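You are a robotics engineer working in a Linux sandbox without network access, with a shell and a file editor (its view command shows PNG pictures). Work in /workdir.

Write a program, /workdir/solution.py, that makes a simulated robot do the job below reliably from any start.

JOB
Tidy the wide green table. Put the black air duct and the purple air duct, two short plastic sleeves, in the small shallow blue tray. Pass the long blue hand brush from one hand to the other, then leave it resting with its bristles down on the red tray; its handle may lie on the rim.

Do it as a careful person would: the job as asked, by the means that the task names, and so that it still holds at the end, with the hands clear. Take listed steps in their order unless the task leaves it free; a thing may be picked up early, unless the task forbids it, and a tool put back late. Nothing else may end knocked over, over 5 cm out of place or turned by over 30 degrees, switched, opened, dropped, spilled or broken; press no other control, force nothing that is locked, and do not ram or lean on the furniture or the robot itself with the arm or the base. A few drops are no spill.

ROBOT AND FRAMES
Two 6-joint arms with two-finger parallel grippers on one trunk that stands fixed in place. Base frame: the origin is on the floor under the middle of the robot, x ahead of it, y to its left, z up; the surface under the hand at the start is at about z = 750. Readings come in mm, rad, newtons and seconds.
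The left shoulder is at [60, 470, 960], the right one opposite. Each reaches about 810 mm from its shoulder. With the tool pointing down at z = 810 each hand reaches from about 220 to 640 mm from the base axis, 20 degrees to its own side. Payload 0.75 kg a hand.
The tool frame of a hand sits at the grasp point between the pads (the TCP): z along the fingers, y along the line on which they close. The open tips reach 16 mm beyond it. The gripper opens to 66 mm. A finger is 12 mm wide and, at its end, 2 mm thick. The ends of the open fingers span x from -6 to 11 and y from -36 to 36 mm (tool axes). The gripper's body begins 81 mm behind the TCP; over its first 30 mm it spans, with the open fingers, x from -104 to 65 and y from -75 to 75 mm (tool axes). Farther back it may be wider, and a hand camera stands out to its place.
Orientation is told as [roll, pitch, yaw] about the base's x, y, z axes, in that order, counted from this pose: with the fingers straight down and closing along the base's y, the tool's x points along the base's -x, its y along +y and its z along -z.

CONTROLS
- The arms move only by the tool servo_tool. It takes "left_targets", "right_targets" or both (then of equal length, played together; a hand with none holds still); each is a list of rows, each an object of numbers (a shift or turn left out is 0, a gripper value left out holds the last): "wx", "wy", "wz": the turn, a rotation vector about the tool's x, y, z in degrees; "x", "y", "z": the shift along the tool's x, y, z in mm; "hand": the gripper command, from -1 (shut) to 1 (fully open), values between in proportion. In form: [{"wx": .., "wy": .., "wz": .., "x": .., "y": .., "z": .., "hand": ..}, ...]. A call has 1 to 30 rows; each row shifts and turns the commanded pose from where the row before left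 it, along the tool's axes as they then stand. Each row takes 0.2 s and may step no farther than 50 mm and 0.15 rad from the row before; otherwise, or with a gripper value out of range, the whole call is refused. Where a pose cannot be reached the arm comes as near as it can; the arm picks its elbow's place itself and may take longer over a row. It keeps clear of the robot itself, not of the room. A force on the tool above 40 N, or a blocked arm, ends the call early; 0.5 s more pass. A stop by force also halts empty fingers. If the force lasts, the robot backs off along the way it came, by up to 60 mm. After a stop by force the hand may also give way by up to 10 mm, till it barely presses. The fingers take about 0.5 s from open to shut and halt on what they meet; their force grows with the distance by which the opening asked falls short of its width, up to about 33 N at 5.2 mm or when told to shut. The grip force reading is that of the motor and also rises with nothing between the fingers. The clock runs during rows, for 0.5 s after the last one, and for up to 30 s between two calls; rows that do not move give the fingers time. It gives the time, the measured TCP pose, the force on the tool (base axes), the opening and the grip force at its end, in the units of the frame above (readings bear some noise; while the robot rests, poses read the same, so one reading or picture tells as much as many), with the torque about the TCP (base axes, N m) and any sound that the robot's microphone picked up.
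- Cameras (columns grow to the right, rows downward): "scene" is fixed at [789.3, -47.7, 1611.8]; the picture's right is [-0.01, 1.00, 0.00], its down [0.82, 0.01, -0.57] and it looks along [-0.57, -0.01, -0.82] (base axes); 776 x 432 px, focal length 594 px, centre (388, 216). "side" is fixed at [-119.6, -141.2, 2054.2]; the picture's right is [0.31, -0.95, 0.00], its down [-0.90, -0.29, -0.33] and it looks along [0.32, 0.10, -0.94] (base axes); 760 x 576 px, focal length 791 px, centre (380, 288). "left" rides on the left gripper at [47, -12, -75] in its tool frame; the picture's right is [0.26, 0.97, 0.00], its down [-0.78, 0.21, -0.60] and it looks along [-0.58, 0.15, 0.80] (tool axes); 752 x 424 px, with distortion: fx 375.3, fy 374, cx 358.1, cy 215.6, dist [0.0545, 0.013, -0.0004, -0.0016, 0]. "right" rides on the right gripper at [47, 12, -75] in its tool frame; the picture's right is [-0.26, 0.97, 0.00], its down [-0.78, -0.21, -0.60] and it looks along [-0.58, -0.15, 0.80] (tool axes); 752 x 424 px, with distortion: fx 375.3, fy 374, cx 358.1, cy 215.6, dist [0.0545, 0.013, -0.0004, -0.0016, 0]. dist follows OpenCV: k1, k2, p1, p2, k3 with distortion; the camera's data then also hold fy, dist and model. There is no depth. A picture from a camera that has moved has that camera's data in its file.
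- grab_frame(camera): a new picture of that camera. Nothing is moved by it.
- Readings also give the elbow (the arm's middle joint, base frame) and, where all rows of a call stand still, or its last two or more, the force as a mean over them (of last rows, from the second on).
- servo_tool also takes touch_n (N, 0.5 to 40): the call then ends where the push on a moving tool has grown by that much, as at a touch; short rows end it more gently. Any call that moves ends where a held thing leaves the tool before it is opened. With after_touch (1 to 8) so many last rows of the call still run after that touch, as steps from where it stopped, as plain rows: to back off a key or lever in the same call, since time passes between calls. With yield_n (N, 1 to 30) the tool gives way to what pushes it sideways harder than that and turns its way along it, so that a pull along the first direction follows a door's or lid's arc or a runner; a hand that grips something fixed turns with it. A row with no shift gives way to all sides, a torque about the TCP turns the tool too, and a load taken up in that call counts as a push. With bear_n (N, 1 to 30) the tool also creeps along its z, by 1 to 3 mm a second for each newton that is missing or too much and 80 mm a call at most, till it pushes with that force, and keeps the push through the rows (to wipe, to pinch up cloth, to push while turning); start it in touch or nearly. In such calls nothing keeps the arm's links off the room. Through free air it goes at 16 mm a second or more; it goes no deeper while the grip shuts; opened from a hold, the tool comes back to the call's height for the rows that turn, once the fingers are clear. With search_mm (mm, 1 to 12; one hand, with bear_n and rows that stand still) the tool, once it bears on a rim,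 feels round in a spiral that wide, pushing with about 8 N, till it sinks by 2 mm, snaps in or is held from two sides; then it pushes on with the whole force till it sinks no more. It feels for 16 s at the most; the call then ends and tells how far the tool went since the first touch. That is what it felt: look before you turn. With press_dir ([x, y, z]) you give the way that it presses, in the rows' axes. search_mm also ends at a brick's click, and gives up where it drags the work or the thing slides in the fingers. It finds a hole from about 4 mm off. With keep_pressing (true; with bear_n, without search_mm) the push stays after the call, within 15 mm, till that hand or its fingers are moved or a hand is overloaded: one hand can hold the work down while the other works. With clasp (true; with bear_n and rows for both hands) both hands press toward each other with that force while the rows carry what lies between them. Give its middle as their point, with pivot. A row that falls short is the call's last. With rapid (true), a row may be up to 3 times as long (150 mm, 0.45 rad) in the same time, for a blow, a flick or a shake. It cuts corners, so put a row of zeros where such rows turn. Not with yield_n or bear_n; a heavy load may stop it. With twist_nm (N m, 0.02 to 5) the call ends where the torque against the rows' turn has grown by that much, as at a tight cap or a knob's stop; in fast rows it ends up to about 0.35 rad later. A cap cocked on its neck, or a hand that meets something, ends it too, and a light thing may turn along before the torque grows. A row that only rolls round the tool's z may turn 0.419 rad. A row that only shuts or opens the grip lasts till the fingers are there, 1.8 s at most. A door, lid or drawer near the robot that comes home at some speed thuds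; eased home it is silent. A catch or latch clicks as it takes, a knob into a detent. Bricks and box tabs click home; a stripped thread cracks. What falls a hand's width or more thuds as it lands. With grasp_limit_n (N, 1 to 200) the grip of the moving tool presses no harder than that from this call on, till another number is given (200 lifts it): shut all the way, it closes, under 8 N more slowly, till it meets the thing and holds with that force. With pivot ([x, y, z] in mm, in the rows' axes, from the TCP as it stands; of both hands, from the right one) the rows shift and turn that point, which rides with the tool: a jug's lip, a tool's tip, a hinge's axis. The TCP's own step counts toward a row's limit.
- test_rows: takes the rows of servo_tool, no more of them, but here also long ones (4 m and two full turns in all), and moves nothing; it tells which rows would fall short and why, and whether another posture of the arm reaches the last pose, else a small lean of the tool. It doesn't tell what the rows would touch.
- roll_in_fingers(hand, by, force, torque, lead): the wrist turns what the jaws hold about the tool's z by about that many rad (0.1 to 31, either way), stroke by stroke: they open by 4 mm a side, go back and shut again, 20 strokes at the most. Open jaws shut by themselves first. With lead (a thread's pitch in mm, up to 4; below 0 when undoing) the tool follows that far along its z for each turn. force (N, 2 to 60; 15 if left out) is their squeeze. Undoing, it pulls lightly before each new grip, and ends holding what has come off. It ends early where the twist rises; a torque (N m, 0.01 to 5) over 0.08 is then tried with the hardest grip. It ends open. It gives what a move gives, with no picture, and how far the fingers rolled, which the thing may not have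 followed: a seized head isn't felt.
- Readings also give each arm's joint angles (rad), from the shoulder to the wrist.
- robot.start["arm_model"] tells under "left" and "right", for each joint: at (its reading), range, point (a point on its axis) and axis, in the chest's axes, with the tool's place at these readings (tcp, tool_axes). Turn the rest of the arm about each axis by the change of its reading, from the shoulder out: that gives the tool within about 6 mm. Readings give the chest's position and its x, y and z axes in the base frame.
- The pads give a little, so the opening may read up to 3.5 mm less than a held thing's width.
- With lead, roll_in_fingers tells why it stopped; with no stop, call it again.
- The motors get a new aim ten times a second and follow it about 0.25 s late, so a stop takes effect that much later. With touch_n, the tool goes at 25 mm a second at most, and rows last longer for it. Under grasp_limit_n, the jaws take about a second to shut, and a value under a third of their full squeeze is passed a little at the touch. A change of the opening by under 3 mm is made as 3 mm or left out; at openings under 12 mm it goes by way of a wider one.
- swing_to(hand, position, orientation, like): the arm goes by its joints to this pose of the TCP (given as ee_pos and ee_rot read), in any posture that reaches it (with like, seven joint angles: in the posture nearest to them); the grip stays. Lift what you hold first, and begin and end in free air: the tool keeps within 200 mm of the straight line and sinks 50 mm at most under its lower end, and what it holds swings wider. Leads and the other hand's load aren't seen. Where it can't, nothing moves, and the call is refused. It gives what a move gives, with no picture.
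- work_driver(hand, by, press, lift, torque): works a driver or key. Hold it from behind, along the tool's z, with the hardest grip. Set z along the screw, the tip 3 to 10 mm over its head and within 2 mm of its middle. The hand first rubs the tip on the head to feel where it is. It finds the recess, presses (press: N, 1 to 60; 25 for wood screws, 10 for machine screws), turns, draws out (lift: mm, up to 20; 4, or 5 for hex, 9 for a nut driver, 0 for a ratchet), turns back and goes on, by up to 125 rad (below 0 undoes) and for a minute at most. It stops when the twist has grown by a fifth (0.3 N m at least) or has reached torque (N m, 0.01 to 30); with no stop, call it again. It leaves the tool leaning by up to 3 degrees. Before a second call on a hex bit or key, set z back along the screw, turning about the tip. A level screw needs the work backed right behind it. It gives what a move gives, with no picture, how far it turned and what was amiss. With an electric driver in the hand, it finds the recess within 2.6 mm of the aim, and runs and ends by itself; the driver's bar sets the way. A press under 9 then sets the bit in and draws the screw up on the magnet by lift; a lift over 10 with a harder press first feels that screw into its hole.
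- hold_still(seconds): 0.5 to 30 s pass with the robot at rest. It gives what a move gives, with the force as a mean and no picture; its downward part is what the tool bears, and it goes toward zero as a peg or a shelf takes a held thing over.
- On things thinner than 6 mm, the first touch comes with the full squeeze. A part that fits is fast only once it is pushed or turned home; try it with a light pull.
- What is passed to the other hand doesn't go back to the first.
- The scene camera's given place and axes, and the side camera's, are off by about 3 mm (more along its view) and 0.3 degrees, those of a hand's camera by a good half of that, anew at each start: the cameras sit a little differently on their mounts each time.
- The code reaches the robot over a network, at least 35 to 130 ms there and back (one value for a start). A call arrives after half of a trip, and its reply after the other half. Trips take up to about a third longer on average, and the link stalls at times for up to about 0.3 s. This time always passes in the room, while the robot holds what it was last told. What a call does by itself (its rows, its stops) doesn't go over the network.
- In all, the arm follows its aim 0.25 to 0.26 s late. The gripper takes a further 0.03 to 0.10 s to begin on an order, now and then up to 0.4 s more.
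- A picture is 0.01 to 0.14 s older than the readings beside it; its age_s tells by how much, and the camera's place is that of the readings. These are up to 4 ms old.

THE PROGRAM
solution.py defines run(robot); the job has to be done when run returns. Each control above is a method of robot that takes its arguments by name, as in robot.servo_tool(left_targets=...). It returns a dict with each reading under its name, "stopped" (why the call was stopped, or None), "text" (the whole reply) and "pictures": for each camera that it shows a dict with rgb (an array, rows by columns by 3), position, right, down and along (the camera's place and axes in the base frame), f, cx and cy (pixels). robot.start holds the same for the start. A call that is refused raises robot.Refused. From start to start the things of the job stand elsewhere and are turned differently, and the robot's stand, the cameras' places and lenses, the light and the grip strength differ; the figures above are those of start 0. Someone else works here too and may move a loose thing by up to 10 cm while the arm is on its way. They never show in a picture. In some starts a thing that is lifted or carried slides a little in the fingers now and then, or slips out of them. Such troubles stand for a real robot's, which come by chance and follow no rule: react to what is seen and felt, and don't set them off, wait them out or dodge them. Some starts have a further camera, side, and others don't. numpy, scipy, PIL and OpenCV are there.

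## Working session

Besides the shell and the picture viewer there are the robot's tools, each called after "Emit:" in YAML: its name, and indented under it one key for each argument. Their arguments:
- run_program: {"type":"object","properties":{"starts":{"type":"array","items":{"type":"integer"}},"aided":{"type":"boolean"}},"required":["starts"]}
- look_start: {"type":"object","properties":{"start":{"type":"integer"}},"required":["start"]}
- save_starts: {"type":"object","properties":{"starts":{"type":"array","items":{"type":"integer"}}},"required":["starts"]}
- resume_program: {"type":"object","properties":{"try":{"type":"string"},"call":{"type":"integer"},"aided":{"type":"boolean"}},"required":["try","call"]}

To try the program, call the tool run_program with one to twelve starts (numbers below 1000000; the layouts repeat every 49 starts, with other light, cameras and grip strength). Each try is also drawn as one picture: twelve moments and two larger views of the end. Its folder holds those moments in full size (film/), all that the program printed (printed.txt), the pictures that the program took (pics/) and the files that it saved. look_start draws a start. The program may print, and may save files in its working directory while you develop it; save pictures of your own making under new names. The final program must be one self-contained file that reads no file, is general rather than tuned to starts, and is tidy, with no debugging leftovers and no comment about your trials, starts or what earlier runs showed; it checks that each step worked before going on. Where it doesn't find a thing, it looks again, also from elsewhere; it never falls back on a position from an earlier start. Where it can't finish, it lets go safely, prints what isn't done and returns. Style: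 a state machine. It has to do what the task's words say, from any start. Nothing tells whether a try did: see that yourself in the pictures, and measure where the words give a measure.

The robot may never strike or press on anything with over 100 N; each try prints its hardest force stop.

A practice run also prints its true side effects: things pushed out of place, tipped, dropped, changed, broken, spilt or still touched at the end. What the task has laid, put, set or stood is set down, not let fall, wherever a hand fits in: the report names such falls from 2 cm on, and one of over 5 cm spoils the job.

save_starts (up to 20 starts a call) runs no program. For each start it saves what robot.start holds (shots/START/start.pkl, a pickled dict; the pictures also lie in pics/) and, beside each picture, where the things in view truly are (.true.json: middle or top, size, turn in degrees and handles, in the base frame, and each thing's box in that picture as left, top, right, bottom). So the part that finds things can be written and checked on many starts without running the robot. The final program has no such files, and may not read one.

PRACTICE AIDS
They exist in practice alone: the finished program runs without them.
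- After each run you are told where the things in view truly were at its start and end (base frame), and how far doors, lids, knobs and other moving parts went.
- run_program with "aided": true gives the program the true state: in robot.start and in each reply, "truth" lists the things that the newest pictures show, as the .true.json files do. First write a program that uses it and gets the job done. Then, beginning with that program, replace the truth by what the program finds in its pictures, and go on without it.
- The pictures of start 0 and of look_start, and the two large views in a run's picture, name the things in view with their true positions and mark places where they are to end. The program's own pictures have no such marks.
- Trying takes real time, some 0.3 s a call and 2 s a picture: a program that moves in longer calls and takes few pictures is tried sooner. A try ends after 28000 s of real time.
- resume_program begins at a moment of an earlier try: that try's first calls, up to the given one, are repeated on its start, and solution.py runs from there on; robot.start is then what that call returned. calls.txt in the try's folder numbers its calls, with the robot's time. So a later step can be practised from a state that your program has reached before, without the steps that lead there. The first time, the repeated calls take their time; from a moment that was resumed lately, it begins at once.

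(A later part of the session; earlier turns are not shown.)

```bash
cd /workdir && cat src/50_plans.py; cat dev/hooks.py
```

```text
# ------------------------------------------------------------------ choosing grips and places
# Each plan is the cheapest of many options; costs stand for a stretched arm, little room and the like.

DUCT_WIDTH, HEAD_WIDTH, NECK_WIDTH = 2 * DUCT_RADIUS, 2 * HEAD_HALF_WIDTH, 2 * HANDLE_RADIUS
MOST_COST = 70.0   # a plan that costs more is not worth trying
STAND_OFF = 36.0   # how far short of a grip the hand takes its last look
MEETING_Z = TABLE_Z + RED_TRAY[2] + 32


class Grip:
    """A way to hold a thing: the tool's pose in the thing's frame, and the width between the pads."""

    def __init__(self, point, axes, depth, width, cost, sag=0.0, end=None, roll=0.0):
        self.held = pose(point, axes) @ pose((-0.5, 0.0, depth - 15.0))   # once the pads have squared the thing up
        self.pose = pose(point, turn((roll, 0, 0)) @ axes) @ pose((-0.5, 0.0, depth - 15.0))
        self.width, self.cost = width, cost
        self.sag = sag   # the angle by which the thing may sink
        self.end = end   # the brush's end toward which the hand leans


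def cheapest(options, further_cost, limit=MOST_COST):
    """The option of the least total cost, from (first cost, option) pairs: (cost, option), or (inf, None)."""
    best = math.inf, None
    for cost, option in sorted(options, key=lambda pair: pair[0]):
        if cost >= limit:
            break
        cost += further_cost(option)
        if cost < limit:
            best, limit = (cost, option), cost
    return best


def no_cost(_):
    return 0.0


def crowding(world, points, but=None):
    """The cost of the hand's points being near other things; inf where they are in one."""
    room = min(gap(points, world.in_the_way(but)), gap(points, [(PLATFORM, np.eye(4), 0.0)]) - 3)
    if room < -5 or (points[:, 2] - TABLE_Z).min() < 2:
        return math.inf
    return short_of(room, 9, 2.5) + short_of(world.clutter_gap(points), 10, 8)


def duct_grips(duct):
    """Grips across the sleeve, from above, however the duct lies."""
    axis, back = duct.pose[:3, 2], duct.pose[:3, :3].T
    yaws = math.atan2(axis[1], axis[0]) + np.radians(np.arange(-180, 180, 15))
    for yaw, lean in product(yaws, (-20, 0, 10, 20, 30, 40, 48)):
        axes = tool_axes(yaw, math.radians(lean))
        if abs(axes[:, 1] @ axis) < 0.2:
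            yield Grip((0, 0, 13 + 3.5 * axis[2]), back @ axes, 8.0, DUCT_WIDTH, (lean / 25) ** 2 + (lean < 0))


def head_grips():
    """Each hand takes one end of the brush and leans away from the other.

    The head's flat sides hold it the better, the nearer to its balance point.
    """
    grips = []
    for end, inward, places, leans in (("front", 0.0, (-112, -95, -75, -55), range(0, 61, 10)),
                                       ("rear", math.pi, (5, -15, -35), (0, 11, 22))):
        for x, lean, roll in product(places, leans, (np.eye(3), HALF_TURN)):
            cost = ((x - BRUSH_BALANCE) / 48) ** 4 + ((lean - 15) / 30) ** 2
            axes = tool_axes(inward, math.radians(lean)) @ roll
            grips.append(Grip((x, 0, 52), axes, 13.0, HEAD_WIDTH, cost, 0.06 + abs(x - BRUSH_BALANCE) / 900, end))
    return grips


def handle_grips(places, tilts, depth):
    """Grips at these (x, lean) on the handle, from above or tilted to a side; the pads roll it onto its flats."""
    grips = []
    for (x, lean), tilt in product(places, {sign * tilt for tilt in tilts for sign in (-1, 1)}):
        square = 90 * round(tilt / 90)
        axes = turn((math.radians(square), 0, 0)) @ tool_axes(math.pi, math.radians(lean))
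        grips.append(Grip(handle_axis(x), axes, depth, NECK_WIDTH, 4 + abs(tilt) / 5, 0.16, "rear",
                          math.radians(tilt - square)))
    return grips


NECK_PLACES = ((40, 30), (48, 38), (54, 43))   # in these grips the handle's end bears against the hand
NECK_GRIPS = handle_grips(NECK_PLACES, (0, 15, 26), 13.0)
BRUSH_GRIPS = head_grips() + NECK_GRIPS + handle_grips(NECK_PLACES, (62, 75, 88), 8.0)
TAKING_GRIPS = [g for g in BRUSH_GRIPS if abs(g.pose[2, 1]) < 0.01]
PULLING_GRIPS = handle_grips(product((75, 95, 115), (0, 20)), (0, 12), 5.0)


def fetch_opening(world, thing, place, grip):
    """The cost of reaching round a thing, and the opening that leaves most room inside and outside the fingers."""
    def cost(opening):
        points = hand_points(opening)
        return crowding(world, np.vstack([carry(T, points - (0, 0, back)) for back in (0, 20, STAND_OFF + 6)]), thing)

    T, bodies = place @ grip.pose, world.obstacles(thing)
    way_out = 12.0 * overhung(carry(T, hand_points(grip.width)), bodies)
    if (grip.pose != grip.held).any():
        way_out += short_of(gap(carry(T @ inverse(grip.held), thing.points), bodies), 0, 3)
    sides = (10.5, 8.5, 6.5) if thing.name == "brush" else (10.5, 7, 4.5, 3)   # a touch would tip the brush over
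    openings = [min(grip.width + 2 * side, FULL_OPENING) for side in sides]
    return cheapest([(way_out + short_of((o - grip.width) / 2, 10, 2.5), o) for o in openings], cost)


def carrying_grips(thing):
    return BRUSH_GRIPS if thing.name == "brush" else list(duct_grips(thing))


def plan_fetch(world, arm, thing, place, grips, least, further_cost, limit):
    """The cost and the best of these grips on a thing at a place; least is a floor under their further cost."""
    def further(grip):
        cost = fetch_opening(world, thing, place, grip)[0] - least(grip)
        return cost + (further_cost(grip) if cost < math.inf else 0)

    options = [(g.cost + arm.strain(place @ g.pose), g) for g in grips]
    return cheapest([(cost + least(g), g) for cost, g in options if cost < limit], further, limit)


def wrist_turned(arm, T):
    """The cost of a wrist that is turned far from its middle."""
    q = arm.link.solve(arm.as_read(T))
    return (q[5] / 1.3) ** 2 + (q[3] / 0.8) ** 2


def plan_duct_fetch(world, arm, duct, limit):
    """The cost and the grip with which this hand picks a duct up."""
    def turned(grip):
        return wrist_turned(arm, duct.pose @ grip.pose)

    return plan_fetch(world, arm, duct, duct.pose, duct_grips(duct), turned, turned, limit)


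def plan_place(world, arm, thing, held, width, places, further_cost):
    """The cheapest of these places for a thing, held with the tool at this pose in its frame."""
    costs, poses = (np.array(column) for column in zip(*places))
    points = hand_points(width + 10)

    def further(T):
        cost = arm.twist(T @ held)
        cost += further_cost(T) if cost < math.inf else 0
        return cost + (crowding(world, carry(T @ held, points), thing) if cost < math.inf else 0)

    return cheapest(zip(costs + arm.stretch(poses @ held), poses), further)


def attitudes_to_set_down(thing, lay):
    """How a thing may be set down, with a cost each: upright, or a duct also inverted or as it lay."""
    return [(0.0, np.eye(3))] + [(4.0, UPSIDE_DOWN), (10.0, lay[:3, :3])] * (not thing.period)


def plan_stow(world, arm, alone):
    """Where the held duct is to stand in the tray; while it is alone there, it leaves room for the other."""
    tray, duct, held = world.things["blue tray"], arm.load, inverse(arm.grip)
    others = [(s, t.pose, 0.0) for t in world.resting() if t is not tray for s in t.obstacle]
    places = [(cost + (abs(along) - 33) ** 2 / 40,
               duct.set_on(tray.pose @ standing(along, 0, yaw, TRAY_FLOOR), attitude))
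              for along in ((-33, 33) if alone else (-42, -33, -24, 24, 33, 42))
              for yaw in np.radians(np.arange(0, 360, 15))
              for cost, attitude in attitudes_to_set_down(duct, arm.pose @ arm.grip)]

    def further(T):
        room = gap(carry(T, duct.points), others)
        return math.inf if room < 1 else short_of(room, 12, 3) + wrist_turned(arm, T @ held)

    return plan_place(world, arm, duct, held, DUCT_WIDTH, places, further)[1]


def brush_rests():
    """The poses, in the red tray's frame, in which the bristles stand on its floor and the handle lies on its rim."""
    inner = np.array(RED_TRAY[:2]) / 2 - TRAY_RIM
    head = box(HEAD_FRONT, HEAD_REAR, -HEAD_HALF_WIDTH, HEAD_HALF_WIDTH, 0, 0)
    toe = np.array([HEAD_FRONT + 4, 0, 0])
    rests, yaws = [], np.radians(np.arange(-30, 31, 7.5))
    for yaw, across, front in product(yaws, range(-45, 46, 15), (-97, -88, -75, -60, -50)):
        start = np.array([front, across, TRAY_FLOOR])
        to_rim = min((np.sign(d) * side - p) / d for d, side, p in zip(heading(yaw), inner, start) if abs(d) > 1e-6)
        crossing = to_rim + toe[0]
        rise = RED_TRAY[2] - TRAY_FLOOR - (handle_axis(crossing)[2] - HANDLE_RADIUS - 0.5)
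        T = pose(start, turn(UP * yaw) @ turn((0, -rise / to_rim, 0))) @ pose(-toe)
        room = (inner - np.abs(carry(T, head)[:, :2])).min()
        square = abs((start + to_rim * heading(yaw))[1]) < inner[1] - 22
        if room > 11 and square and 36 < crossing < 100:
            cost = short_of(room, 22, 6) + (np.linalg.norm(T[:2, 3]) / 60) ** 2 + (yaw / 0.5) ** 2
            rests += [(cost, T), (cost, pose(axes=HALF_TURN) @ T)]
    return rests


BRUSH_RESTS = brush_rests()


def plan_rest(world, arm, held, width):
    """The cost and the pose of the best rest for the brush, held with the tool at this pose in its frame."""
    tray, brush = world.things["red tray"], world.things["brush"]
    return plan_place(world, arm, brush, held, width, [(cost, tray.pose @ T) for cost, T in BRUSH_RESTS],
                      lambda T: short_of(world.clutter_gap(carry(T, brush.points)), 15, 8))


def laying_costs(world, arm):
    """Tells for a grip what it would cost this hand to lay the brush down with it."""
    return cache(lambda grip: plan_rest(world, arm, grip.held, grip.width)[0] + 6 * (grip.width == NECK_WIDTH))


def hands_apart(giving, taking):
    """The cost of the two hands being near each other, at these poses in the brush's frame."""
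    if abs(giving[0, 3] - taking[0, 3]) < 50:
        return math.inf
    room = gap(carry(taking, hand_points(HEAD_WIDTH + 22)),
               [(s, giving @ T, 0.0) for s, T in hand_bodies(HEAD_WIDTH + 22)])
    return math.inf if room < 15 else short_of(room, 35, 10)


def plan_meeting(world, holds):
    """The cost and the pose of the brush where two hands meet; holds tells the tool's pose on it for each arm."""
    tray = world.things["red tray"].pose
    left, right = (holds[world.arms[side]] for side in ("left", "right"))
    toward_left = math.pi / 2 if left[0, 3] > right[0, 3] else -math.pi / 2
    steps = np.array(list(product((-60, -30, 0, 30), (-80, -40, 0, 40, 80), (-0.3, 0, 0.3))))
    poses = np.array([standing(tray[0, 3] - 35 + x, tray[1, 3] + 150 + y, toward_left + yaw, MEETING_Z)
                      for x, y, yaw in steps])
    costs = ((steps / (50, 70, 0.4)) ** 2).sum(1) + sum(arm.stretch(poses @ G) for arm, G in holds.items())

    def further(T):
        cost = sum(arm.twist(T @ G @ pose((0, 0, -back))) / 2 for arm, G in holds.items() for back in (0, 70))
        hands = np.vstack([carry(T @ G, hand_points(FULL_OPENING)) for G in holds.values()])
        return cost + (crowding(world, hands, world.things["brush"]) if cost < math.inf else 0)

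    return cheapest(zip(costs, poses), further, 30.0)


def plan_taking(world, giver, held, laying, limit=MOST_COST):
    """The cost and the grip for the hand that takes the brush from the giver's tool at this pose on it."""
    def further(grip):
        cost = laying(grip)
        cost += hands_apart(held, grip.pose) if cost < limit else 0
        return cost + (plan_meeting(world, {giver: held, world.other(giver): grip.pose})[0] if cost < limit else 0)

    return cheapest([(g.cost, g) for g in TAKING_GRIPS if (g.end == "rear") == (g.pose[0, 3] > held[0, 3])],
                    further, limit)


def plan_brush_fetch(world, giver, brush, limit):
    """The cost and the grip with which this hand picks the brush up for the other to take over and lay down."""
    laying = laying_costs(world, world.other(giver))
    least = {end: cheapest([(g.cost, g) for g in TAKING_GRIPS if g.end != end], laying, limit)[0]
             for end in ("front", "rear")}
    return plan_fetch(world, giver, brush, brush.pose, BRUSH_GRIPS, lambda grip: least[grip.end],
                      lambda grip: plan_taking(world, giver, grip.held, laying, limit)[0], limit)


def plan_brush_refetch(world, arm, brush, limit):
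    """The cost and the grip with which this hand picks the brush up to lay it down itself."""
    return plan_fetch(world, arm, brush, brush.pose, BRUSH_GRIPS, no_cost, laying_costs(world, arm), limit)


def handiest_grip(world, arm, passed):
    """The cost and the grip with which this hand best goes on with the brush, wherever that lies."""
    laying = laying_costs(world, arm if passed else world.other(arm))
    return cheapest([(g.cost, g) for g in TAKING_GRIPS],
                    laying if passed else lambda grip: plan_taking(world, arm, grip.held, laying)[0])


def room_on_table(world, thing, T, near_edge):
    """The room round a thing that stands at T; none where that is too far beyond the table's known edge."""
    points = carry(T, thing.points)
    if points[points[:, 2] < TABLE_Z + 5, 0].min() < near_edge - 20:
        return 0.0
    return min(gap(points, world.obstacles(thing)), world.clutter_gap(points))


def free_spots(world, thing, lay, sequels):
    """Places on the bare table, between the arms, with room all round for the thing; each with a cost.

    That includes the cheapest of the sequels, which are (cost, arm, grip) for picking it up again.
    """
    places = []
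    for x, y, yaw in product(range(230, 500, 30), range(-110, 200, 30), np.radians(np.arange(0, 360, 30))):
        for cost, attitude in attitudes_to_set_down(thing, lay):
            T = thing.set_on(standing(x, y, yaw), attitude)
            room = room_on_table(world, thing, T, world.near_edge)
            if room > 10:
                cost += min((c + arm.strain(T @ grip.pose) for c, arm, grip in sequels), default=0)
                places.append((cost + short_of(room, 40, 8) + ((x - 330) / 150) ** 2 + (y / 100) ** 2, T))
    return sorted(places, key=lambda place: place[0])[:150]


def pulled_spots(world, arm, brush, lay):
    """Places to which the brush, which lies so, may be pulled lengthwise; each with the cost of taking its neck."""
    start, places = standing(*carry(lay, handle_axis(0))[:2], yaw_of(lay)), []
    for pull in (50, 90, 130, 170, 210):
        for yaw in (0, -0.07, 0.07, -0.14, 0.14):
            T = start @ standing(HEAD_FRONT + pull, 0, yaw, 0) @ pose((-HEAD_FRONT, 0, 0))
            room = room_on_table(world, brush, T, min(world.near_edge, start[0, 3] - 5))
            if room > 1:
                cost = plan_fetch(world, arm, brush, T, NECK_GRIPS, no_cost, no_cost, MOST_COST)[0]
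                places.append((cost + short_of(room, 8, 3) + pull / 100, T))
            elif not yaw:
                return places
    return places


def plan_spot(world, arm, thing, held, width, spots):
    """The cost and the pose of the best of these spots for a thing, held with the tool at this pose in its frame."""
    return plan_place(world, arm, thing, held, width, spots, no_cost) if spots else (math.inf, None)


def plan_shift(world, arm, thing, grips, spots, limit):
    """The cost and the best of these grips for this hand to move a thing to one of these spots."""
    least = min((cost for cost, _ in spots), default=math.inf)
    return plan_fetch(world, arm, thing, thing.pose, grips, lambda _: least,
                      lambda grip: plan_spot(world, arm, thing, grip.held, grip.width, spots)[0], limit)


def plan_view(world, arm, poses, points):
    """The cost and the pose of a hand, turned as one of these poses and back from it, that has the points in view."""
    bodies, points = world.around(arm), points[::max(len(points) // 40, 1)]
    views = [((aside / 60) ** 2 + ((back - 110) / 50) ** 2, T @ pose((aside, 0, -back)))
             for T, aside, back in product(poses, range(-60, 61, 20), (70, 100, 130))]
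    return cheapest([(cost + 6 * (1 - arm.shows(V, points)), V) for cost, V in views],
                    lambda V: arm.strain(V) / 3 + short_of(gap(arm.points(V), bodies), 30, 5), 200.0)


def plan_lookout(world, arm, points, height):
    """The cost and the pose of a hand that looks down on the points from about this height over them."""
    above = points.mean(axis=0) + UP * (height - 110)
    poses = [pose(above, tool_axes(yaw, lean))
             for yaw, lean in product(np.radians(np.arange(-90, 91, 30)), (-0.3, 0.1, 0.5))]
    return plan_view(world, arm, poses, points)
import pickle as _pickle, time as _time, re as _re
np.set_printoptions(precision=1, suppress=True, linewidth=170)
DEV = dict(n=0, truth=None, calls=0, t=0.0, noside=False)
class Logged:
    def __init__(self, robot):
        self._r = robot; self.start = robot.start; self.Refused = robot.Refused
        DEV['truth'] = robot.start.get('truth')
        if DEV['noside']: self.start['pictures'].pop('side', None)
    def __getattr__(self, name):
        f = getattr(self._r, name)
        def call(**kw):
            r = f(**kw); DEV['calls'] += 1
            if r.get('truth'):
                DEV['truth'] = tr = r['truth']
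                for t in (tr.get('things', []) if isinstance(tr, dict) else tr):
                    if t['name'].endswith('tray') and 'centre' in t:
                        old = DEV.setdefault(t['name'], t['centre'])
                        if np.abs(np.subtract(old, t['centre'])).max() > 4: log('TRAY', t['name'], I(np.subtract(t['centre'], old))); DEV[t['name']] = t['centre']
            if 'time_s' in r: DEV['t'] = r['time_s']
            for l in r.get('text', '').split('\n'):
                if l.strip() and not _re.match(r'(taken|time_s|left_|right_|chest |(left|right) joints allow|truth|picture|.* camera)', l): log('NOTE', name, len(next(iter(kw.values()))) if name == 'servo_tool' else '', l[:260])
            if r.get('stopped'): log('STOP', name, r['stopped'], '|', r['text'][:300].replace('\n', ' / '))
            return r
        return call
def log(*a): print(f"[{DEV['calls']:3d} {DEV['t']:5.1f}]", *a, flush=True)
def true_of(name, T):
    tr = DEV['truth']
    if not tr: return None
    if isinstance(tr, dict): tr = tr.get('things', [])
    key = {'brush': 'hand brush', 'red tray': 'red reject tray', 'blue tray': 'blue tray'}.get(name, 'air duct')
    c = [t for t in tr if t['name'] == key and 'centre' in t]
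    return min(c, key=lambda t: np.linalg.norm(np.array(t['centre']) - T[:3, 3])) if c else None
def I(v): return '[' + ','.join(f'{x:.0f}' for x in v) + ']'
def true_pitch(t):
    d = np.array(t['handles'][0]) - t['centre']
    return np.degrees(np.arctan2(d[2], np.hypot(d[0], d[1])) - np.arctan2(23.7, 84.5))
def tell(name, T):
    h = {'brush': 39, 'red tray': 35, 'blue tray': 14}.get(name, 13)
    c = carry(T, (0, 0, h)); tilt = np.degrees(np.arccos(min(1, T[2, 2])))
    t = true_of(name, T)
    s = name.split()[0][:3] + ('k' if 'black' in name else '') + ('e' + I(c - t['centre']) if t else I(c))
    if name == 'brush':
        e = np.degrees(Rotation.from_matrix(T[:3, :3]).as_euler('xyz'))
        s += f"p{-e[1]:.0f}r{e[0]:.0f}"
        if t: s += f"(p{true_pitch(t):.0f}t{t['tilt']})"
    elif tilt > 1 or (t and t['tilt']): s += f"t{tilt:.0f}" + (f"({t['tilt']})" if t else '')
    return s
def _debug(self, view, guesses, arm=None, tag=''):
    DEV['n'] += 1
    im = view.rgb[:, :, ::-1].astype(np.uint8).copy()
    names = []
    for g in guesses:
        name = next((t.name for t in self.things.values() if t.shape is g.shape), '?')
        _, at, _, _ = view.outline(g.shape, g.pose, g.hiders + [b for o in guesses if o is not g for b in o.bodies()])
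        for p in at: cv2.circle(im, tuple(np.round(p * 8).astype(int).tolist()), 10, (0, 255, 255) if g.confirmed() else (0, 0, 255), -1, cv2.LINE_AA, 3)
        if g.in_view or not g.whole: names.append(f"{tell(name, g.pose)}{g.seen}/{g.telling}{'' if g.confirmed() else '?'}")
    cv2.imwrite(f"dbg_{DEV['n']:03d}.jpg", im, [cv2.IMWRITE_JPEG_QUALITY, 80])
    log(f"pic {DEV['n']} {tag}", *([arm.side[0] + I(arm.pose[:3, 3]) + 'sk' + I(arm.skew[:3]) + I(np.degrees(arm.skew[3:]))] if arm else []), *names)
World.debug = _debug
def _desc(g):
    if g is None: return 'None'
    z=g.pose[:3,2]
    if not g.end: return f"l{np.degrees(np.arccos(-z[2])):.0f}"
    fl='F' if g.pose[0,0]*(1 if g.end=='front' else -1)>0 else 'N'
    return f"{g.pose[0,3]:.0f}{g.end[0]}{np.degrees(np.arcsin(abs(z[0]))):.0f}{fl}"+(f"r{np.degrees(np.arctan2(z[1],-z[2])):.0f}" if abs(z[1])>.01 else '')
World.debug_plans = lambda self, plans: log('plans', *[f"{a.side}:{c:.1f} {_desc(g)};" for c, g, a in plans])
World.debug_route = lambda self, arm, r: log(f'route {arm.side} room {r[0]:.0f} from', I(r[1][:3, 3]), 'to', I(r[3][:3, 3]), len(r[2]))
World.debug_state = lambda self, job, state: log('==', state.__name__, job.thing and job.thing.name, job.arm and job.arm.side, _desc(job.grip), 'open', job.left.opening, job.right.opening)
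_run = run
def run(robot):
    import io, contextlib, traceback
    with open('log.txt', 'w') as f:
        with contextlib.redirect_stdout(f):
            try: _run(Logged(robot))
            except Exception: print(traceback.format_exc())
    lines = open('log.txt').read().splitlines()
    seq = [l.split('==')[1].split() for l in lines if '==' in l]
    print(' '.join(w[0][:4] + (f'({w[2][0]}{w[3]})' if w[0] in ('present', 'lay', 'shift', 'pull') else '') for w in seq if w[0] != 'choose'))
    print('\n'.join([l[:110] for l in lines if 'STOP' in l or 'MISS' in l or 'CLEAR' in l or 'TRAY' in l or 'SLID' in l][:8] + lines[-1:] if lines[-1] else lines[-8:]))
def _lag(self, lag, likely):
    if np.abs(lag - likely).max() > 0.012: log('lag', self.side, I(1000 * lag), I(1000 * likely), I(self.way))
Arm.debug_lag = _lag
def _seek(self, thing, place, score, g):
    if DEV.get('seek'): log('  seek', I(place[:3, 3]), f'm{score:.3f}', tell(thing.name, g.pose), 'z', I(10 * g.pose[:3, 2]), f'{g.seen}/{g.telling}/{g.in_view} c{g.closeness:.2f}')
World.debug_seek = _seek
_track = World.track
def _tracking(self, view, holder, *a):
    old = holder.grip; g = DEV['tracked'] = _track(self, view, holder, *a)
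    d = step_between(inverse(old), inverse(holder.grip))
    if not holder.load.period: d[5] = 0
    if np.linalg.norm(d[:3]) > (14 if holder.load.period else 5) or np.linalg.norm(d[3:]) > 0.17: log('SLID', holder.load.name, I(d[:3]), I(np.degrees(d[3:])))
    return g
World.track = _tracking
World.debug_clear = lambda self, arm, way, h: log('CLEAR', arm.side, I(way * h))
_world_seek = World.seek
def _dumping_seek(self, view, thing):
    if thing.askew and thing.period and DEV.get('dump'):
        def plain(v): return dict(v.__dict__, rgb=v.rgb.astype(np.uint8), maps=None, riding=[(s.corners, T, m) for s, T, m in v.riding], standing=[(s.corners, T, m) for s, T, m in v.standing])
        _pickle.dump(dict(view=plain(view), witnesses=[plain(w) for w in thing.witnesses if w is not view], poses={n: t.pose for n, t in self.things.items()},
                          truth=true_of('brush', np.eye(4))), open(f"seek_{DEV['calls']:03d}_{int(view.size[0])}.pkl", 'wb'))
    return _world_seek(self, view, thing)
World.seek = _dumping_seek
World.debug_miss = lambda self, arm, back, miss: miss > 3 and log('MISS', arm.side, back, f'{miss:.1f}')
```

```bash
cd /workdir && cat src/20_models.py; cat build.py; cat /tmp/cfg2.py; cat dev/dumpstate.py; cat dev/calls.sh; ls runs | tail -20
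```

```text
# ------------------------------------------------------------------ the things and the robot
# A thing's frame lies under its middle, on what it stands on, with x along its length.

DUCT_RADIUS, DUCT_HEIGHT = 22.5, 26.0
TRAY_FLOOR, TRAY_RIM = 4.0, 9.0   # the floor's height, the rim's width
BLUE_TRAY, RED_TRAY = (162.0, 92.0, 28.0), (252.0, 172.0, 70.0)
HANDLE_RADIUS, HEAD_HALF_WIDTH = 12.0, 17.4
HEAD_FRONT, BRUSH_BALANCE, HEAD_REAR, HANDLE_END = -142.0, -35.0, 19.0, 142.0
BRUSH_BLOCKS = [("straw", (-138, -16, 0), (14, 16, 44.4)),   # the brush, roughly: each block's colour and two corners
                ("blue", (HEAD_FRONT, -16, 45), (HEAD_REAR, 16, 59)),
                ("blue", (0, -10.5, 49), (70, 10.5, 71)), ("blue", (70, -10, 54), (139, 10, 75))]


def duct_shape(colour):
    sleeve = np.vstack([ring(DUCT_RADIUS, 0), ring(DUCT_RADIUS, 24.4), ring(21.8, DUCT_HEIGHT)])
    flange = np.vstack([ring(25.6, 0), ring(25.6, 4)])
    return Shape(colour, [sleeve, flange])


def tray_shape(colour, length, width, height):
    a, b = length / 2 - 0.3, width / 2 - 0.3
    lip = np.vstack([box(-a, a, -b, b, height - 13.5, height - 1),
                     box(1 - a, a - 1, 1 - b, b - 1, height - 1, height)])
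    return Shape(colour, [lip, box(6.4 - a, a - 6.4, 6.4 - b, b - 6.4, 0, height - 12)], spacing=6.0)


def tray_walls(length, width, height):
    a, b = length / 2, width / 2
    walls = [box(-a, a, -b, b, 0, TRAY_FLOOR)]
    for s in (-1, 1):
        walls += [box(s * a, s * (a - TRAY_RIM), -b, b, 0, height), box(-a, a, s * b, s * (b - TRAY_RIM), 0, height)]
    return [Solid(w) for w in walls]


def handle_axis(x):
    """The point of the handle's axis at x, in the brush's frame."""
    return np.array([x, 0.0, 57.5 + 0.069 * x])


def brush_shape():
    head = [(x, s * (half - inset), z)
            for z, inset in ((44.4, 2.7), (47.1, 0), (56.6, 0), (59.3, 2.7))
            for x, half in ((HEAD_FRONT + inset, 12.6), (-106, HEAD_HALF_WIDTH), (HEAD_REAR - inset, HEAD_HALF_WIDTH))
            for s in (-1, 1)]
    sections = [(-3, 11.7, 11.0), (18, 11.7, 12.6), (60, 12.1, 12.6), (108, 11.3, 12.4),
                (130, 10.7, 9.0), (138, 8.0, 6.7), (HANDLE_END, 3.2, 2.7)]
    handle = np.vstack([handle_axis(x) + ring(1, 0, 16)[:, [2, 0, 1]] * (0, wide, high)
                        for x, wide, high in sections])
    return Shape("blue", [np.array(head), handle], plain=[box(-138, 14, -16, 16, 0, 44.4)])


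def finger_solid(side):
    """A finger in the tool frame, as it stands with the gripper shut."""
    tip, root = box(0, 10.5, 0, side * 2, 15, 15), box(-25, 24, 0, side * 28, -52, -52)
    return Solid(np.vstack([tip, root]))


FINGERS = {side: (finger_solid(side), Solid(box(-26, 30, 0, side * 42, -81, -48))) for side in (-1, 1)}
PALM = [Solid(box(-36, 36, -62, 62, -120, -81)), Solid(box(-104, -30, -27, 27, -135, -81)),
        Solid(box(30, 65, -24, 24, -111, -66)), Solid(box(-36, 36, -38, 38, -225, -120))]
PLATFORM = Solid(box(-250, 178, -610, 610, 785, 834))


def hand_bodies(opening, with_palm=True):
    """The hand's bodies with their poses in the tool frame."""
    bodies = [(s, pose((0, side * opening / 2, 0))) for side, solids in FINGERS.items() for s in solids]
    return bodies + [(s, np.eye(4)) for s in PALM] * with_palm


FINGER_POINTS = {side: np.vstack([tip.surface(4.0), root.surface(12.0)]) for side, (tip, root) in FINGERS.items()}
PALM_POINTS = np.vstack([s.surface(13.0) for s in PALM])


@cache
def hand_points(opening):
    return np.vstack([PALM_POINTS] + [points + (0, side * opening / 2, 0) for side, points in FINGER_POINTS.items()])


def link_solid(a, b, radius):
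    return Solid(np.vstack([p + box(-1, 1, -1, 1, -1, 1) * radius for p in (a, b)]))


class Thing:
    """A thing of the job: its shape, its top's plan for the search, and where it is thought to be."""

    def __init__(self, name, shape, plan, top, period, middle=(0, 0, 0), attitudes=(), size=None):
        self.name, self.shape, self.top, self.period = name, shape, top, period
        self.plan = plan                      # convex polygons
        self.middle = np.array(middle, float)
        self.attitudes = attitudes            # the ways in which it can lie
        self.size = size                      # a tray's length, width and height
        self.obstacle = tray_walls(*size) if size else shape.solids
        self.points = np.vstack([s.surface(10.0) for s in shape.solids])
        self.pose, self.doubt = None, ROUGH
        self.askew = False                    # it may lie in any way and on anything
        self.not_at = []                      # places where it was sought in vain
        self.witnesses = []                   # the fixed cameras' pictures of it since it fell

    def set_on(self, spot, attitude):
        """Its pose, turned so, with its middle over a spot and its lowest point on it."""
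        x, y, _ = attitude @ self.middle
        return spot @ pose((-x, -y, -(self.points @ attitude[2]).min()), attitude)

    def inset(self, points):
        """How far the points lie within a tray's outer edge, seen from above."""
        return (np.array(self.size[:2]) / 2 - np.abs(carry(inverse(self.pose), points)[..., :2])).min(axis=-1)


def make_things():
    def rectangle(x0, x1, half):
        return np.array([(x0, -half), (x1, -half), (x1, half), (x0, half)])

    things = [Thing(f"{colour} tray", tray_shape(colour, *size), [rectangle(-size[0] / 2, size[0] / 2, size[1] / 2)],
                    size[2] - 4, math.pi, size=size)
              for colour, size in (("red", RED_TRAY), ("blue", BLUE_TRAY))]
    rolled = [turn(UP * yaw) @ turn((k * math.pi / 2, 0, 0)) for yaw in (0, math.pi) for k in range(4)]
    things.append(Thing("brush", brush_shape(),
                        [rectangle(HEAD_FRONT, HEAD_REAR, HEAD_HALF_WIDTH), rectangle(0, HANDLE_END, HANDLE_RADIUS)],
                        57.0, 2 * math.pi, (BRUSH_BALANCE, 0, 52), rolled))
    tipped = [np.eye(3), UPSIDE_DOWN] + [turn(UP * k * math.pi / 4) @ turn((0, math.pi / 2, 0)) for k in range(8)]
    things += [Thing(f"{colour} duct", duct_shape(colour), [ring(DUCT_RADIUS, 0)[:, :2]], 18.0, 0.0,
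                     (0, 0, DUCT_HEIGHT / 2), tipped)
               for colour in ("purple", "black")]
    return {t.name: t for t in things}
"""build.py [final] [extra files...]: joins src/*.py into solution.py"""
import sys, glob, re
args=sys.argv[1:]; final='final' in args; extra=[a for a in args if a!='final']
parts=[open(f).read().rstrip('\n') for f in sorted(glob.glob('/workdir/src/*.py'))]
if not final: parts+= [open(f).read().rstrip('\n') for f in ['/workdir/dev/hooks.py']+extra]
text='\n\n\n'.join(parts)+'\n'
if final: text=''.join(l for l in text.splitlines(True) if not l.rstrip().endswith('# DEV'))
compile(text,'solution.py','exec')
open('/workdir/solution.py','w').write(text)
print(len(text.splitlines()),'lines', 'final' if final else 'dev')
DEV['seek']=False
def dump_job(job, name):
    w = job.world
    th = {n: {k: getattr(t, k) for k in ('pose', 'doubt', 'askew')} for n, t in w.things.items()}
    ar = {s: {**{k: getattr(a, k) for k in ('reading', 'q', 'opening', 'skew', 'grip', 'sag', 'troubles', 'aim')}, 'load': a.load and a.load.name} for s, a in w.arms.items()}
    _pickle.dump(dict(things=th, arms=ar, white=w.white, clutter_away=w.clutter_away, near_edge=w.near_edge, thing=job.thing.name, arm=job.arm and job.arm.side,
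                      grip=BRUSH_GRIPS.index(job.grip) if job.grip in BRUSH_GRIPS else None, giver=job.giver and job.giver.side, taker=job.taker and job.taker.side,
                      start={k: v for k, v in job.robot.start.items() if k != 'truth'} if DEV.get('first', True) else None), open(name, 'wb'))
    DEV['first'] = False
_dbg_state = World.debug_state
def _dumping_state(self, job, state):
    _dbg_state(self, job, state)
    if state.__name__ in ('approach', 'shift', 'present', 'lay') and job.thing is job.brush: dump_job(job, f"state_{DEV['calls']:03d}_{state.__name__}.pkl")
World.debug_state = _dumping_state
#!/bin/bash
awk -F'[][]' -v a0=$2 -v a1=$3 '{split($2,a," "); if (a[1]>=a0 && a[1]<=a1) print}' /workdir/runs/$1/log.txt | cut -c1-${4:-190}
036_start3418
036_start3422
036_start3426
037_start3430
037_start3432
037_start3434
037_start3436
037_start3438
037_start3440
037_start3442
037_start3444
037_start3446
037_start3448
037_start3450
037_start3452
038_start3434
039_start3434
040_start3422
040_start3434
040_start3448
```

```bash
cd /workdir && tail -50 runs/037_start3434/log.txt | cut -c1-220; ls runs/037_start3434; tail -25 runs/037_start3434/calls.txt | cut -c1-300
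```

```text
[236 367.6] pic 116 scene rede[77,71,207]t0(76)35/47 blake[-346,-104,-34]t105(7)0/0?
[236 367.6] pic 117 side rede[77,71,207]t0(76)11/55? blake[-346,-104,-34]t105(7)0/0?
[238 367.6] pic 118  l[377,277,1036]sk[3,-3,-2][-1,-1,-1] rede[76,71,207]t0(76)11/53?
[238 367.6] route left room 40 from [377,277,1036] to [340,400,980] 6
[240 373.5] route right room 40 from [340,-401,981] to [375,-274,1036] 6
[242 375.5] pic 119  r[377,-276,1034]sk[2,-1,0][-2,-2,0]
[242 375.5] == choose black duct left 55r43N open 66.0 65.8
[242 375.5] == search black duct left 55r43N open 66.0 65.8
[242 375.5] route right room 40 from [377,-276,1034] to [340,-400,980] 6
[243 377.8] pic 120 scene rede[77,71,207]t0(76)35/47 blake[-346,-104,-34]t105(7)0/0?
[243 377.8] pic 121 side rede[77,71,207]t0(76)12/101? blake[-346,-104,-34]t105(7)0/0?
[246 380.2] route left room 40 from [338,397,980] to [365,109,1041] 9
[248 384.4] pic 122 suspect l[364,110,1041]sk[3,-3,-2][-1,-1,-1] rede[79,71,207]t0(76)14/89?
[248 384.4] pic 123 scene rede[77,72,207]t0(76)35/47 blake[-346,-104,-34]t105(7)0/0?
[248 384.4] pic 124 side rede[77,71,207]t0(76)11/118? blake[-346,-104,-34]t105(7)0/0?
[250 384.4] pic 125  l[364,110,1041]sk[3,-3,-2][-1,-1,-1] rede[79,71,207]t0(76)14/89?
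[250 384.4] route left room 40 from [364,110,1041] to [340,400,980] 9
[252 391.4] route right room 40 from [338,-398,980] to [365,-109,1041] 9
[254 395.6] pic 126  r[365,-109,1041]sk[2,-1,0][-2,-2,0]
[254 395.6] route right room 40 from [365,-109,1041] to [340,-400,980] 9
[256 402.2] route left room 40 from [338,401,980] to [375,274,1036] 6
[258 404.0] pic 127 suspect l[376,276,1039]sk[3,-3,-2][-1,-1,-1] rede[78,71,207]t0(76)8/50?
[258 404.0] pic 128 scene rede[77,71,207]t0(76)35/47 blake[-346,-104,-34]t105(7)0/0?
[258 404.0] pic 129 side rede[77,71,207]t0(76)11/56? blake[-346,-104,-34]t105(7)0/0?
[260 404.0] pic 130  l[376,276,1039]sk[3,-3,-2][-1,-1,-1] rede[78,71,207]t0(76)8/50?
[260 404.0] route left room 40 from [376,276,1039] to [340,400,980] 6
[262 409.7] route right room 40 from [338,-402,978] to [375,-274,1036] 6
[264 411.7] pic 131  r[376,-276,1035]sk[2,-1,0][-2,-2,0]
[264 411.7] == choose black duct left 55r43N open 66.0 65.8
[264 411.7] == check black duct left 55r43N open 66.0 65.8
[264 411.7] route right room 40 from [376,-276,1035] to [340,-400,980] 6
[265 413.9] pic 132 scene rede[77,71,207]t0(76)35/47 blake[-346,-104,-34]t105(7)0/0?
[265 413.9] pic 133 side rede[77,71,207]t0(76)12/105? blake[-346,-104,-34]t105(7)0/0?
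Traceback (most recent call last):
  File "solution.py", line 2164, in run
    try: _run(Logged(robot))
         ~~~~^^^^^^^^^^^^^^^
  File "solution.py", line 2090, in run
    Job(robot).run()
    ~~~~~~~~~~~~~~^^
  File "solution.py", line 1664, in run
    state = state()
  File "solution.py", line 2081, in check
    if not (self.look_down_on(carry(place, thing.points), height, thing) and self.in_its_tray(thing)):
                              ~~~~~^^^^^^^^^^^^^^^^^^^^^
  File "solution.py", line 50, in carry
    return np.asarray(points, float) @ T[:3, :3].T + T[:3, 3]
                                       ~^^^^^^^^
TypeError: 'NoneType' object is not subscriptable

calls.txt
dbg_001.jpg
dbg_002.jpg
dbg_003.jpg
dbg_004.jpg
dbg_005.jpg
dbg_006.jpg
dbg_007.jpg
dbg_008.jpg
dbg_009.jpg
dbg_010.jpg
dbg_011.jpg
dbg_012.jpg
dbg_013.jpg
dbg_014.jpg
dbg_015.jpg
dbg_016.jpg
dbg_017.jpg
dbg_018.jpg
dbg_019.jpg
dbg_020.jpg
dbg_021.jpg
dbg_022.jpg
dbg_023.jpg
dbg_024.jpg
dbg_025.jpg
dbg_026.jpg
dbg_027.jpg
dbg_028.jpg
dbg_029.jpg
dbg_030.jpg
dbg_031.jpg
dbg_032.jpg
dbg_033.jpg
dbg_034.jpg
dbg_035.jpg
dbg_036.jpg
dbg_037.jpg
dbg_038.jpg
dbg_039.jpg
dbg_040.jpg
dbg_041.jpg
dbg_042.jpg
dbg_043.jpg
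dbg_044.jpg
dbg_045.jpg
dbg_046.jpg
dbg_047.jpg
dbg_048.jpg
dbg_049.jpg
dbg_050.jpg
dbg_051.jpg
dbg_052.jpg
dbg_053.jpg
dbg_054.jpg
dbg_055.jpg
dbg_056.jpg
dbg_057.jpg
dbg_058.jpg
dbg_059.jpg
dbg_060.jpg
dbg_061.jpg
dbg_062.jpg
dbg_063.jpg
dbg_064.jpg
dbg_065.jpg
dbg_066.jpg
dbg_067.jpg
dbg_068.jpg
dbg_069.jpg
dbg_070.jpg
dbg_071.jpg
dbg_072.jpg
dbg_073.jpg
dbg_074.jpg
dbg_075.jpg
dbg_076.jpg
dbg_077.jpg
dbg_078.jpg
dbg_079.jpg
dbg_080.jpg
dbg_081.jpg
dbg_082.jpg
dbg_083.jpg
dbg_084.jpg
dbg_085.jpg
dbg_086.jpg
dbg_087.jpg
dbg_088.jpg
dbg_089.jpg
dbg_090.jpg
dbg_091.jpg
dbg_092.jpg
dbg_093.jpg
dbg_094.jpg
dbg_095.jpg
dbg_096.jpg
dbg_097.jpg
dbg_098.jpg
dbg_099.jpg
dbg_100.jpg
dbg_101.jpg
dbg_102.jpg
dbg_103.jpg
dbg_104.jpg
dbg_105.jpg
dbg_106.jpg
dbg_107.jpg
dbg_108.jpg
dbg_109.jpg
dbg_110.jpg
dbg_111.jpg
dbg_112.jpg
dbg_113.jpg
dbg_114.jpg
dbg_115.jpg
dbg_116.jpg
dbg_117.jpg
dbg_118.jpg
dbg_119.jpg
dbg_120.jpg
dbg_121.jpg
dbg_122.jpg
dbg_123.jpg
dbg_124.jpg
dbg_125.jpg
dbg_126.jpg
dbg_127.jpg
dbg_128.jpg
dbg_129.jpg
dbg_130.jpg
dbg_131.jpg
dbg_132.jpg
dbg_133.jpg
film
film.png
log.txt
pics
printed.txt
solution.py
state_059_approach.pkl
state_072_present.pkl
state_090_present.pkl
state_113_lay.pkl
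243 377.8 s servo_tool
244 378.0 s grab_frame
245 378.1 s grab_frame
246 380.2 s servo_tool
247 384.4 s servo_tool
248 384.5 s grab_frame
249 385.1 s grab_frame
250 385.2 s grab_frame
251 390.6 s servo_tool
252 391.4 s servo_tool
253 395.6 s servo_tool
254 395.7 s grab_frame
255 401.4 s servo_tool
256 402.2 s servo_tool
257 404.0 s servo_tool
258 404.1 s grab_frame
259 404.6 s grab_frame
260 404.8 s grab_frame
261 408.9 s servo_tool
262 409.7 s servo_tool
263 411.7 s servo_tool
264 411.8 s grab_frame
265 413.9 s servo_tool
266 414.1 s grab_frame
267 414.2 s grab_frame
```

```bash
cd /workdir && grep -h "NOTE" runs/*/log.txt | cut -c12-400 | sort | uniq -c | sort -rn | head -20; grep -c " lag " runs/03[5-9]*/log.txt runs/04*/log.txt | tr '\n' ' '; grep -h " lag " runs/03[5-9]*/log.txt runs/04*/log.txt | cut -c1-120 | head -70
```

```text
    171  NOTE grab_frame  taken
runs/035_start2980/log.txt:0 runs/035_start3176/log.txt:0 runs/035_start3225/log.txt:0 runs/035_start3274/log.txt:0 runs/035_start3323/log.txt:0 runs/036_start3382/log.txt:1 runs/036_start3386/log.txt:0 runs/036_start3390/log.txt:0 runs/036_start3394/log.txt:0 runs/036_start3398/log.txt:1 runs/036_start3402/log.txt:0 runs/036_start3407/log.txt:1 runs/036_start3410/log.txt:0 runs/036_start3414/log.txt:1 runs/036_start3418/log.txt:0 runs/036_start3422/log.txt:0 runs/036_start3426/log.txt:0 runs/037_start3430/log.txt:1 runs/037_start3432/log.txt:0 runs/037_start3434/log.txt:3 runs/037_start3436/log.txt:0 runs/037_start3438/log.txt:0 runs/037_start3440/log.txt:1 runs/037_start3442/log.txt:0 runs/037_start3444/log.txt:1 runs/037_start3446/log.txt:1 runs/037_start3448/log.txt:0 runs/037_start3450/log.txt:0 runs/037_start3452/log.txt:1 runs/040_start3422/log.txt:0 runs/040_start3434/log.txt:0 runs/040_start3448/log.txt:0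 [104 149.4] lag left [1,-58,9,23,-2,-13] [1,-58,9,8,-2,-8] [-1,-1,1,-1,1,1]
[115 168.9] lag left [-0,-39,7,-21,5,26] [-0,-39,7,-8,5,8] [-1,-1,1,1,-1,-1]
[ 86 110.4] lag left [1,-58,6,21,-4,-11] [1,-58,6,8,-4,-8] [-1,-1,-1,-1,1,1]
[ 74  95.0] lag left [-6,9,-10,26,-8,-23] [-6,9,-10,26,-8,-8] [-1,1,-1,1,-1,1]
[ 62  83.7] lag left [5,12,-10,21,-10,-8] [5,12,-10,8,-10,-8] [1,1,-1,-1,-1,1]
[129 175.1] lag left [-5,-14,-87,-36,107,47] [-5,-14,-8,-8,8,8] [-1,-1,1,1,-1,-1]
[133 180.9] lag left [23,-4,-21,-51,15,45] [8,-4,-21,-45,15,8] [-1,-1,-1,-1,1,-1]
[144 201.8] lag left [24,27,-29,-35,17,21] [8,27,-29,-8,17,21] [-1,1,-1,1,1,1]
[ 45  52.6] lag left [1,-27,14,-22,-11,20] [1,-27,14,-8,-11,8] [-1,-1,1,1,-1,-1]
[ 73 108.5] lag left [1,12,-14,21,1,-12] [1,12,-14,8,1,-8] [1,1,-1,-1,1,1]
[ 66  84.0] lag left [1,11,2,22,-11,-22] [1,11,2,8,-11,-8] [1,1,-1,-1,-1,1]
[123 163.0] lag left [10,-12,-19,-22,21,22] [8,-12,-19,-22,21,8] [-1,-1,-1,-1,1,-1]
```

```bash
cd /workdir && dev/calls.sh 037_start3434 112 150 200; sed -n 118,140p runs/037_start3434/calls.txt | cut -c1-200
```

```text
[113 155.1] pic 49 held brue[3,-0,2]p2r0(p2t2)103/104
[113 155.1] == choose brush left 55r43N open 21.4 57.7
[113 155.1] == lay brush left 55r43N open 21.4 57.7
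[113 155.1] route left room 26 from [366,-8,942] to [374,-133,952] 6
[115 160.0] pic 50 scene rede[2,-2,0]133/160 blue[3,0,-0]88/88 pure[3,-0,0]27/28 blake[5,-2,-0]25/27
[115 160.0] pic 51 side rede[2,-3,0]137/146 blue[4,-0,-0]100/101 pure[2,-1,-0]28/28 blake[4,-1,-0]25/28
[117 160.0] pic 52 held brue[1,-2,0]p7r-0(p6t7)106/106
[118 160.0] pic 53  l[374,-135,945]sk[2,-1,-2][0,-1,-1] rede[2,-2,-0]27/27 brue[6,-3,-2]p6r1(p6t7)23/29
[120 163.3] pic 54 scene rede[2,-2,0]132/160 blue[3,-1,-0]71/88 pure[3,-0,0]27/28 blake[5,-1,-0]24/27
[120 163.3] pic 55 side rede[2,-3,-0]107/118 blue[5,0,-0]52/52 pure[3,-1,-0]20/21
[122 163.3] pic 56 held brue[3,-1,2]p8r-1(p7t7)106/106
[123 163.3] pic 57  l[369,-131,945]sk[2,-1,-2][0,-2,-1] rede[3,-2,-0]25/30 brue[3,-3,7]p6r-1(p7t7)6/15?
[129 173.1] TRAY red reject tray [-5,18,0]
[129 175.1] lag left [-5,-14,-87,-36,107,47] [-5,-14,-8,-8,8,8] [-1,-1,1,1,-1,-1]
[129 175.1] == verify brush left 55r43N open 21.9 57.7
[129 175.1] route left room 18 from [358,-95,888] to [342,-57,916] 2
[132 176.9] pic 58  l[345,-60,920]sk[3,-3,-2][-1,-1,-1] rede[7,-20,0]46/63 brue[40,-78,-78]p4r0(p16t16)4/82?
[132 176.9] route left room 40 from [345,-60,920] to [340,400,980] 12
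[133 176.9] TRAY blue tray [-81,80,-455]
[133 176.9] TRAY red reject tray [-9,516,0]
[133 180.9] lag left [23,-4,-21,-51,15,45] [8,-4,-21,-45,15,8] [-1,-1,-1,-1,1,-1]
[134 180.9] TRAY blue tray [-91,-61,-289]
[134 181.9] route right room 40 from [339,-401,979] to [364,-238,1019] 5
[135 181.9] TRAY blue tray [0,3,-6]
[136 183.5] pic 59 suspect r[365,-238,1020]sk[2,-1,0][-2,-2,0] rede[16,-537,0]0/73?
[136 183.5] pic 60 scene rede[16,-538,0]132/160 blue[175,-23,750]75/88 pure[-244,609,-32]t0(7)27/28 blake[-176,618,-32]t0(7)23/27 brue[47,-585,-119]p6r0(p59t59)0/0?
[136 183.5] pic 61 side rede[15,-538,-0]112/118 blue[177,-22,750]52/52 pure[-244,608,-32]t0(7)18/19 brue[47,-585,-119]p6r0(p59t59)0/0?
[139 183.5] pic 62  r[365,-238,1021]sk[2,-1,0][-2,-2,0]
[139 183.5] == choose brush left 55r43N open 21.9 65.8
[139 183.5] == search brush left 55r43N open 21.9 65.8
[139 183.5] route right room 40 from [365,-238,1021] to [340,-400,980] 5
[140 188.1] pic 63 scene rede[4,0,-0]124/140 blu[340,259,764]0/74? pure[-244,608,-32]t0(7)0/13? blake[-177,618,-32]t0(7)0/27?
[140 188.1] pic 64 side rede[3,-1,0]100/114 blu[340,259,764]0/90? pure[-244,608,-32]t0(7)0/15? blake[-177,618,-32]t0(7)0/26?
[142 188.1] == choose brush left 55r43N open 21.9 65.8
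[142 188.1] == study brush left 55r43N open 21.9 65.8
[143 188.1] TRAY red reject tray [13,84,-207]
[143 199.8] route left room 40 from [342,402,985] to [350,430,1064] 6
[144 201.8] lag left [24,27,-29,-35,17,21] [8,27,-29,-8,17,21] [-1,1,-1,1,1,1]
[145 201.8] pic 65 suspect l[349,430,1062]sk[3,-3,-2][-1,-1,-1] rede[-7,-83,207]t0(76)7/26? blake[-177,618,-32]t0(7)0/11?
[145 201.8] pic 66 scene rede[-9,-82,207]t0(76)124/140 pure[-244,608,-32]t0(7)0/13? blake[-177,618,-32]t0(7)0/27? brue[-118,-154,321]p-8r52(p-24t121)0/0?
[145 201.8] pic 67 side rede[-10,-83,207]t0(76)112/125 pure[-244,608,-32]t0(7)0/30? blake[-177,618,-32]t0(7)0/26? brue[-118,-154,321]p-8r52(p-24t121)0/0?
[147 201.8] pic 68  l[349,430,1062]sk[3,-3,-2][-1,-1,-1] rede[-7,-83,207]t0(76)7/26? blake[-177,618,-32]t0(7)0/11? brue[-118,-154,321]p-8r52(p-24t121)0/147?
[147 201.8] == choose brush left 55r43N open 66.0 65.8
[147 201.8] == search brush left 55r43N open 66.0 65.8
[147 201.8] route left room 40 from [349,430,1062] to [340,400,980] 6
[148 207.2] pic 69 scene rede[-9,-82,207]t0(76)1/139? pure[-244,608,-32]t0(7)0/13? blake[-177,618,-32]t0(7)0/27?
[148 207.2] pic 70 side rede[-9,-82,207]t0(76)1/138? pure[-244,608,-32]t0(7)0/30? blake[-177,618,-32]t0(7)0/26?
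118 161.4 s grab_frame
119 162.5 s servo_tool
120 163.3 s servo_tool
121 163.8 s grab_frame
122 163.9 s grab_frame
123 164.6 s grab_frame
124 167.6 s servo_tool
125 168.4 s servo_tool
126 170.2 s servo_tool
127 171.3 s servo_tool
128 173.1 s servo_tool
129 175.1 s servo_tool
130 175.9 s servo_tool
131 176.9 s servo_tool
132 177.0 s grab_frame
133 180.9 s servo_tool
134 181.9 s servo_tool
135 183.5 s servo_tool
136 183.6 s grab_frame
137 184.7 s grab_frame
138 184.8 s grab_frame
139 186.0 s grab_frame
140 188.1 s servo_tool
```

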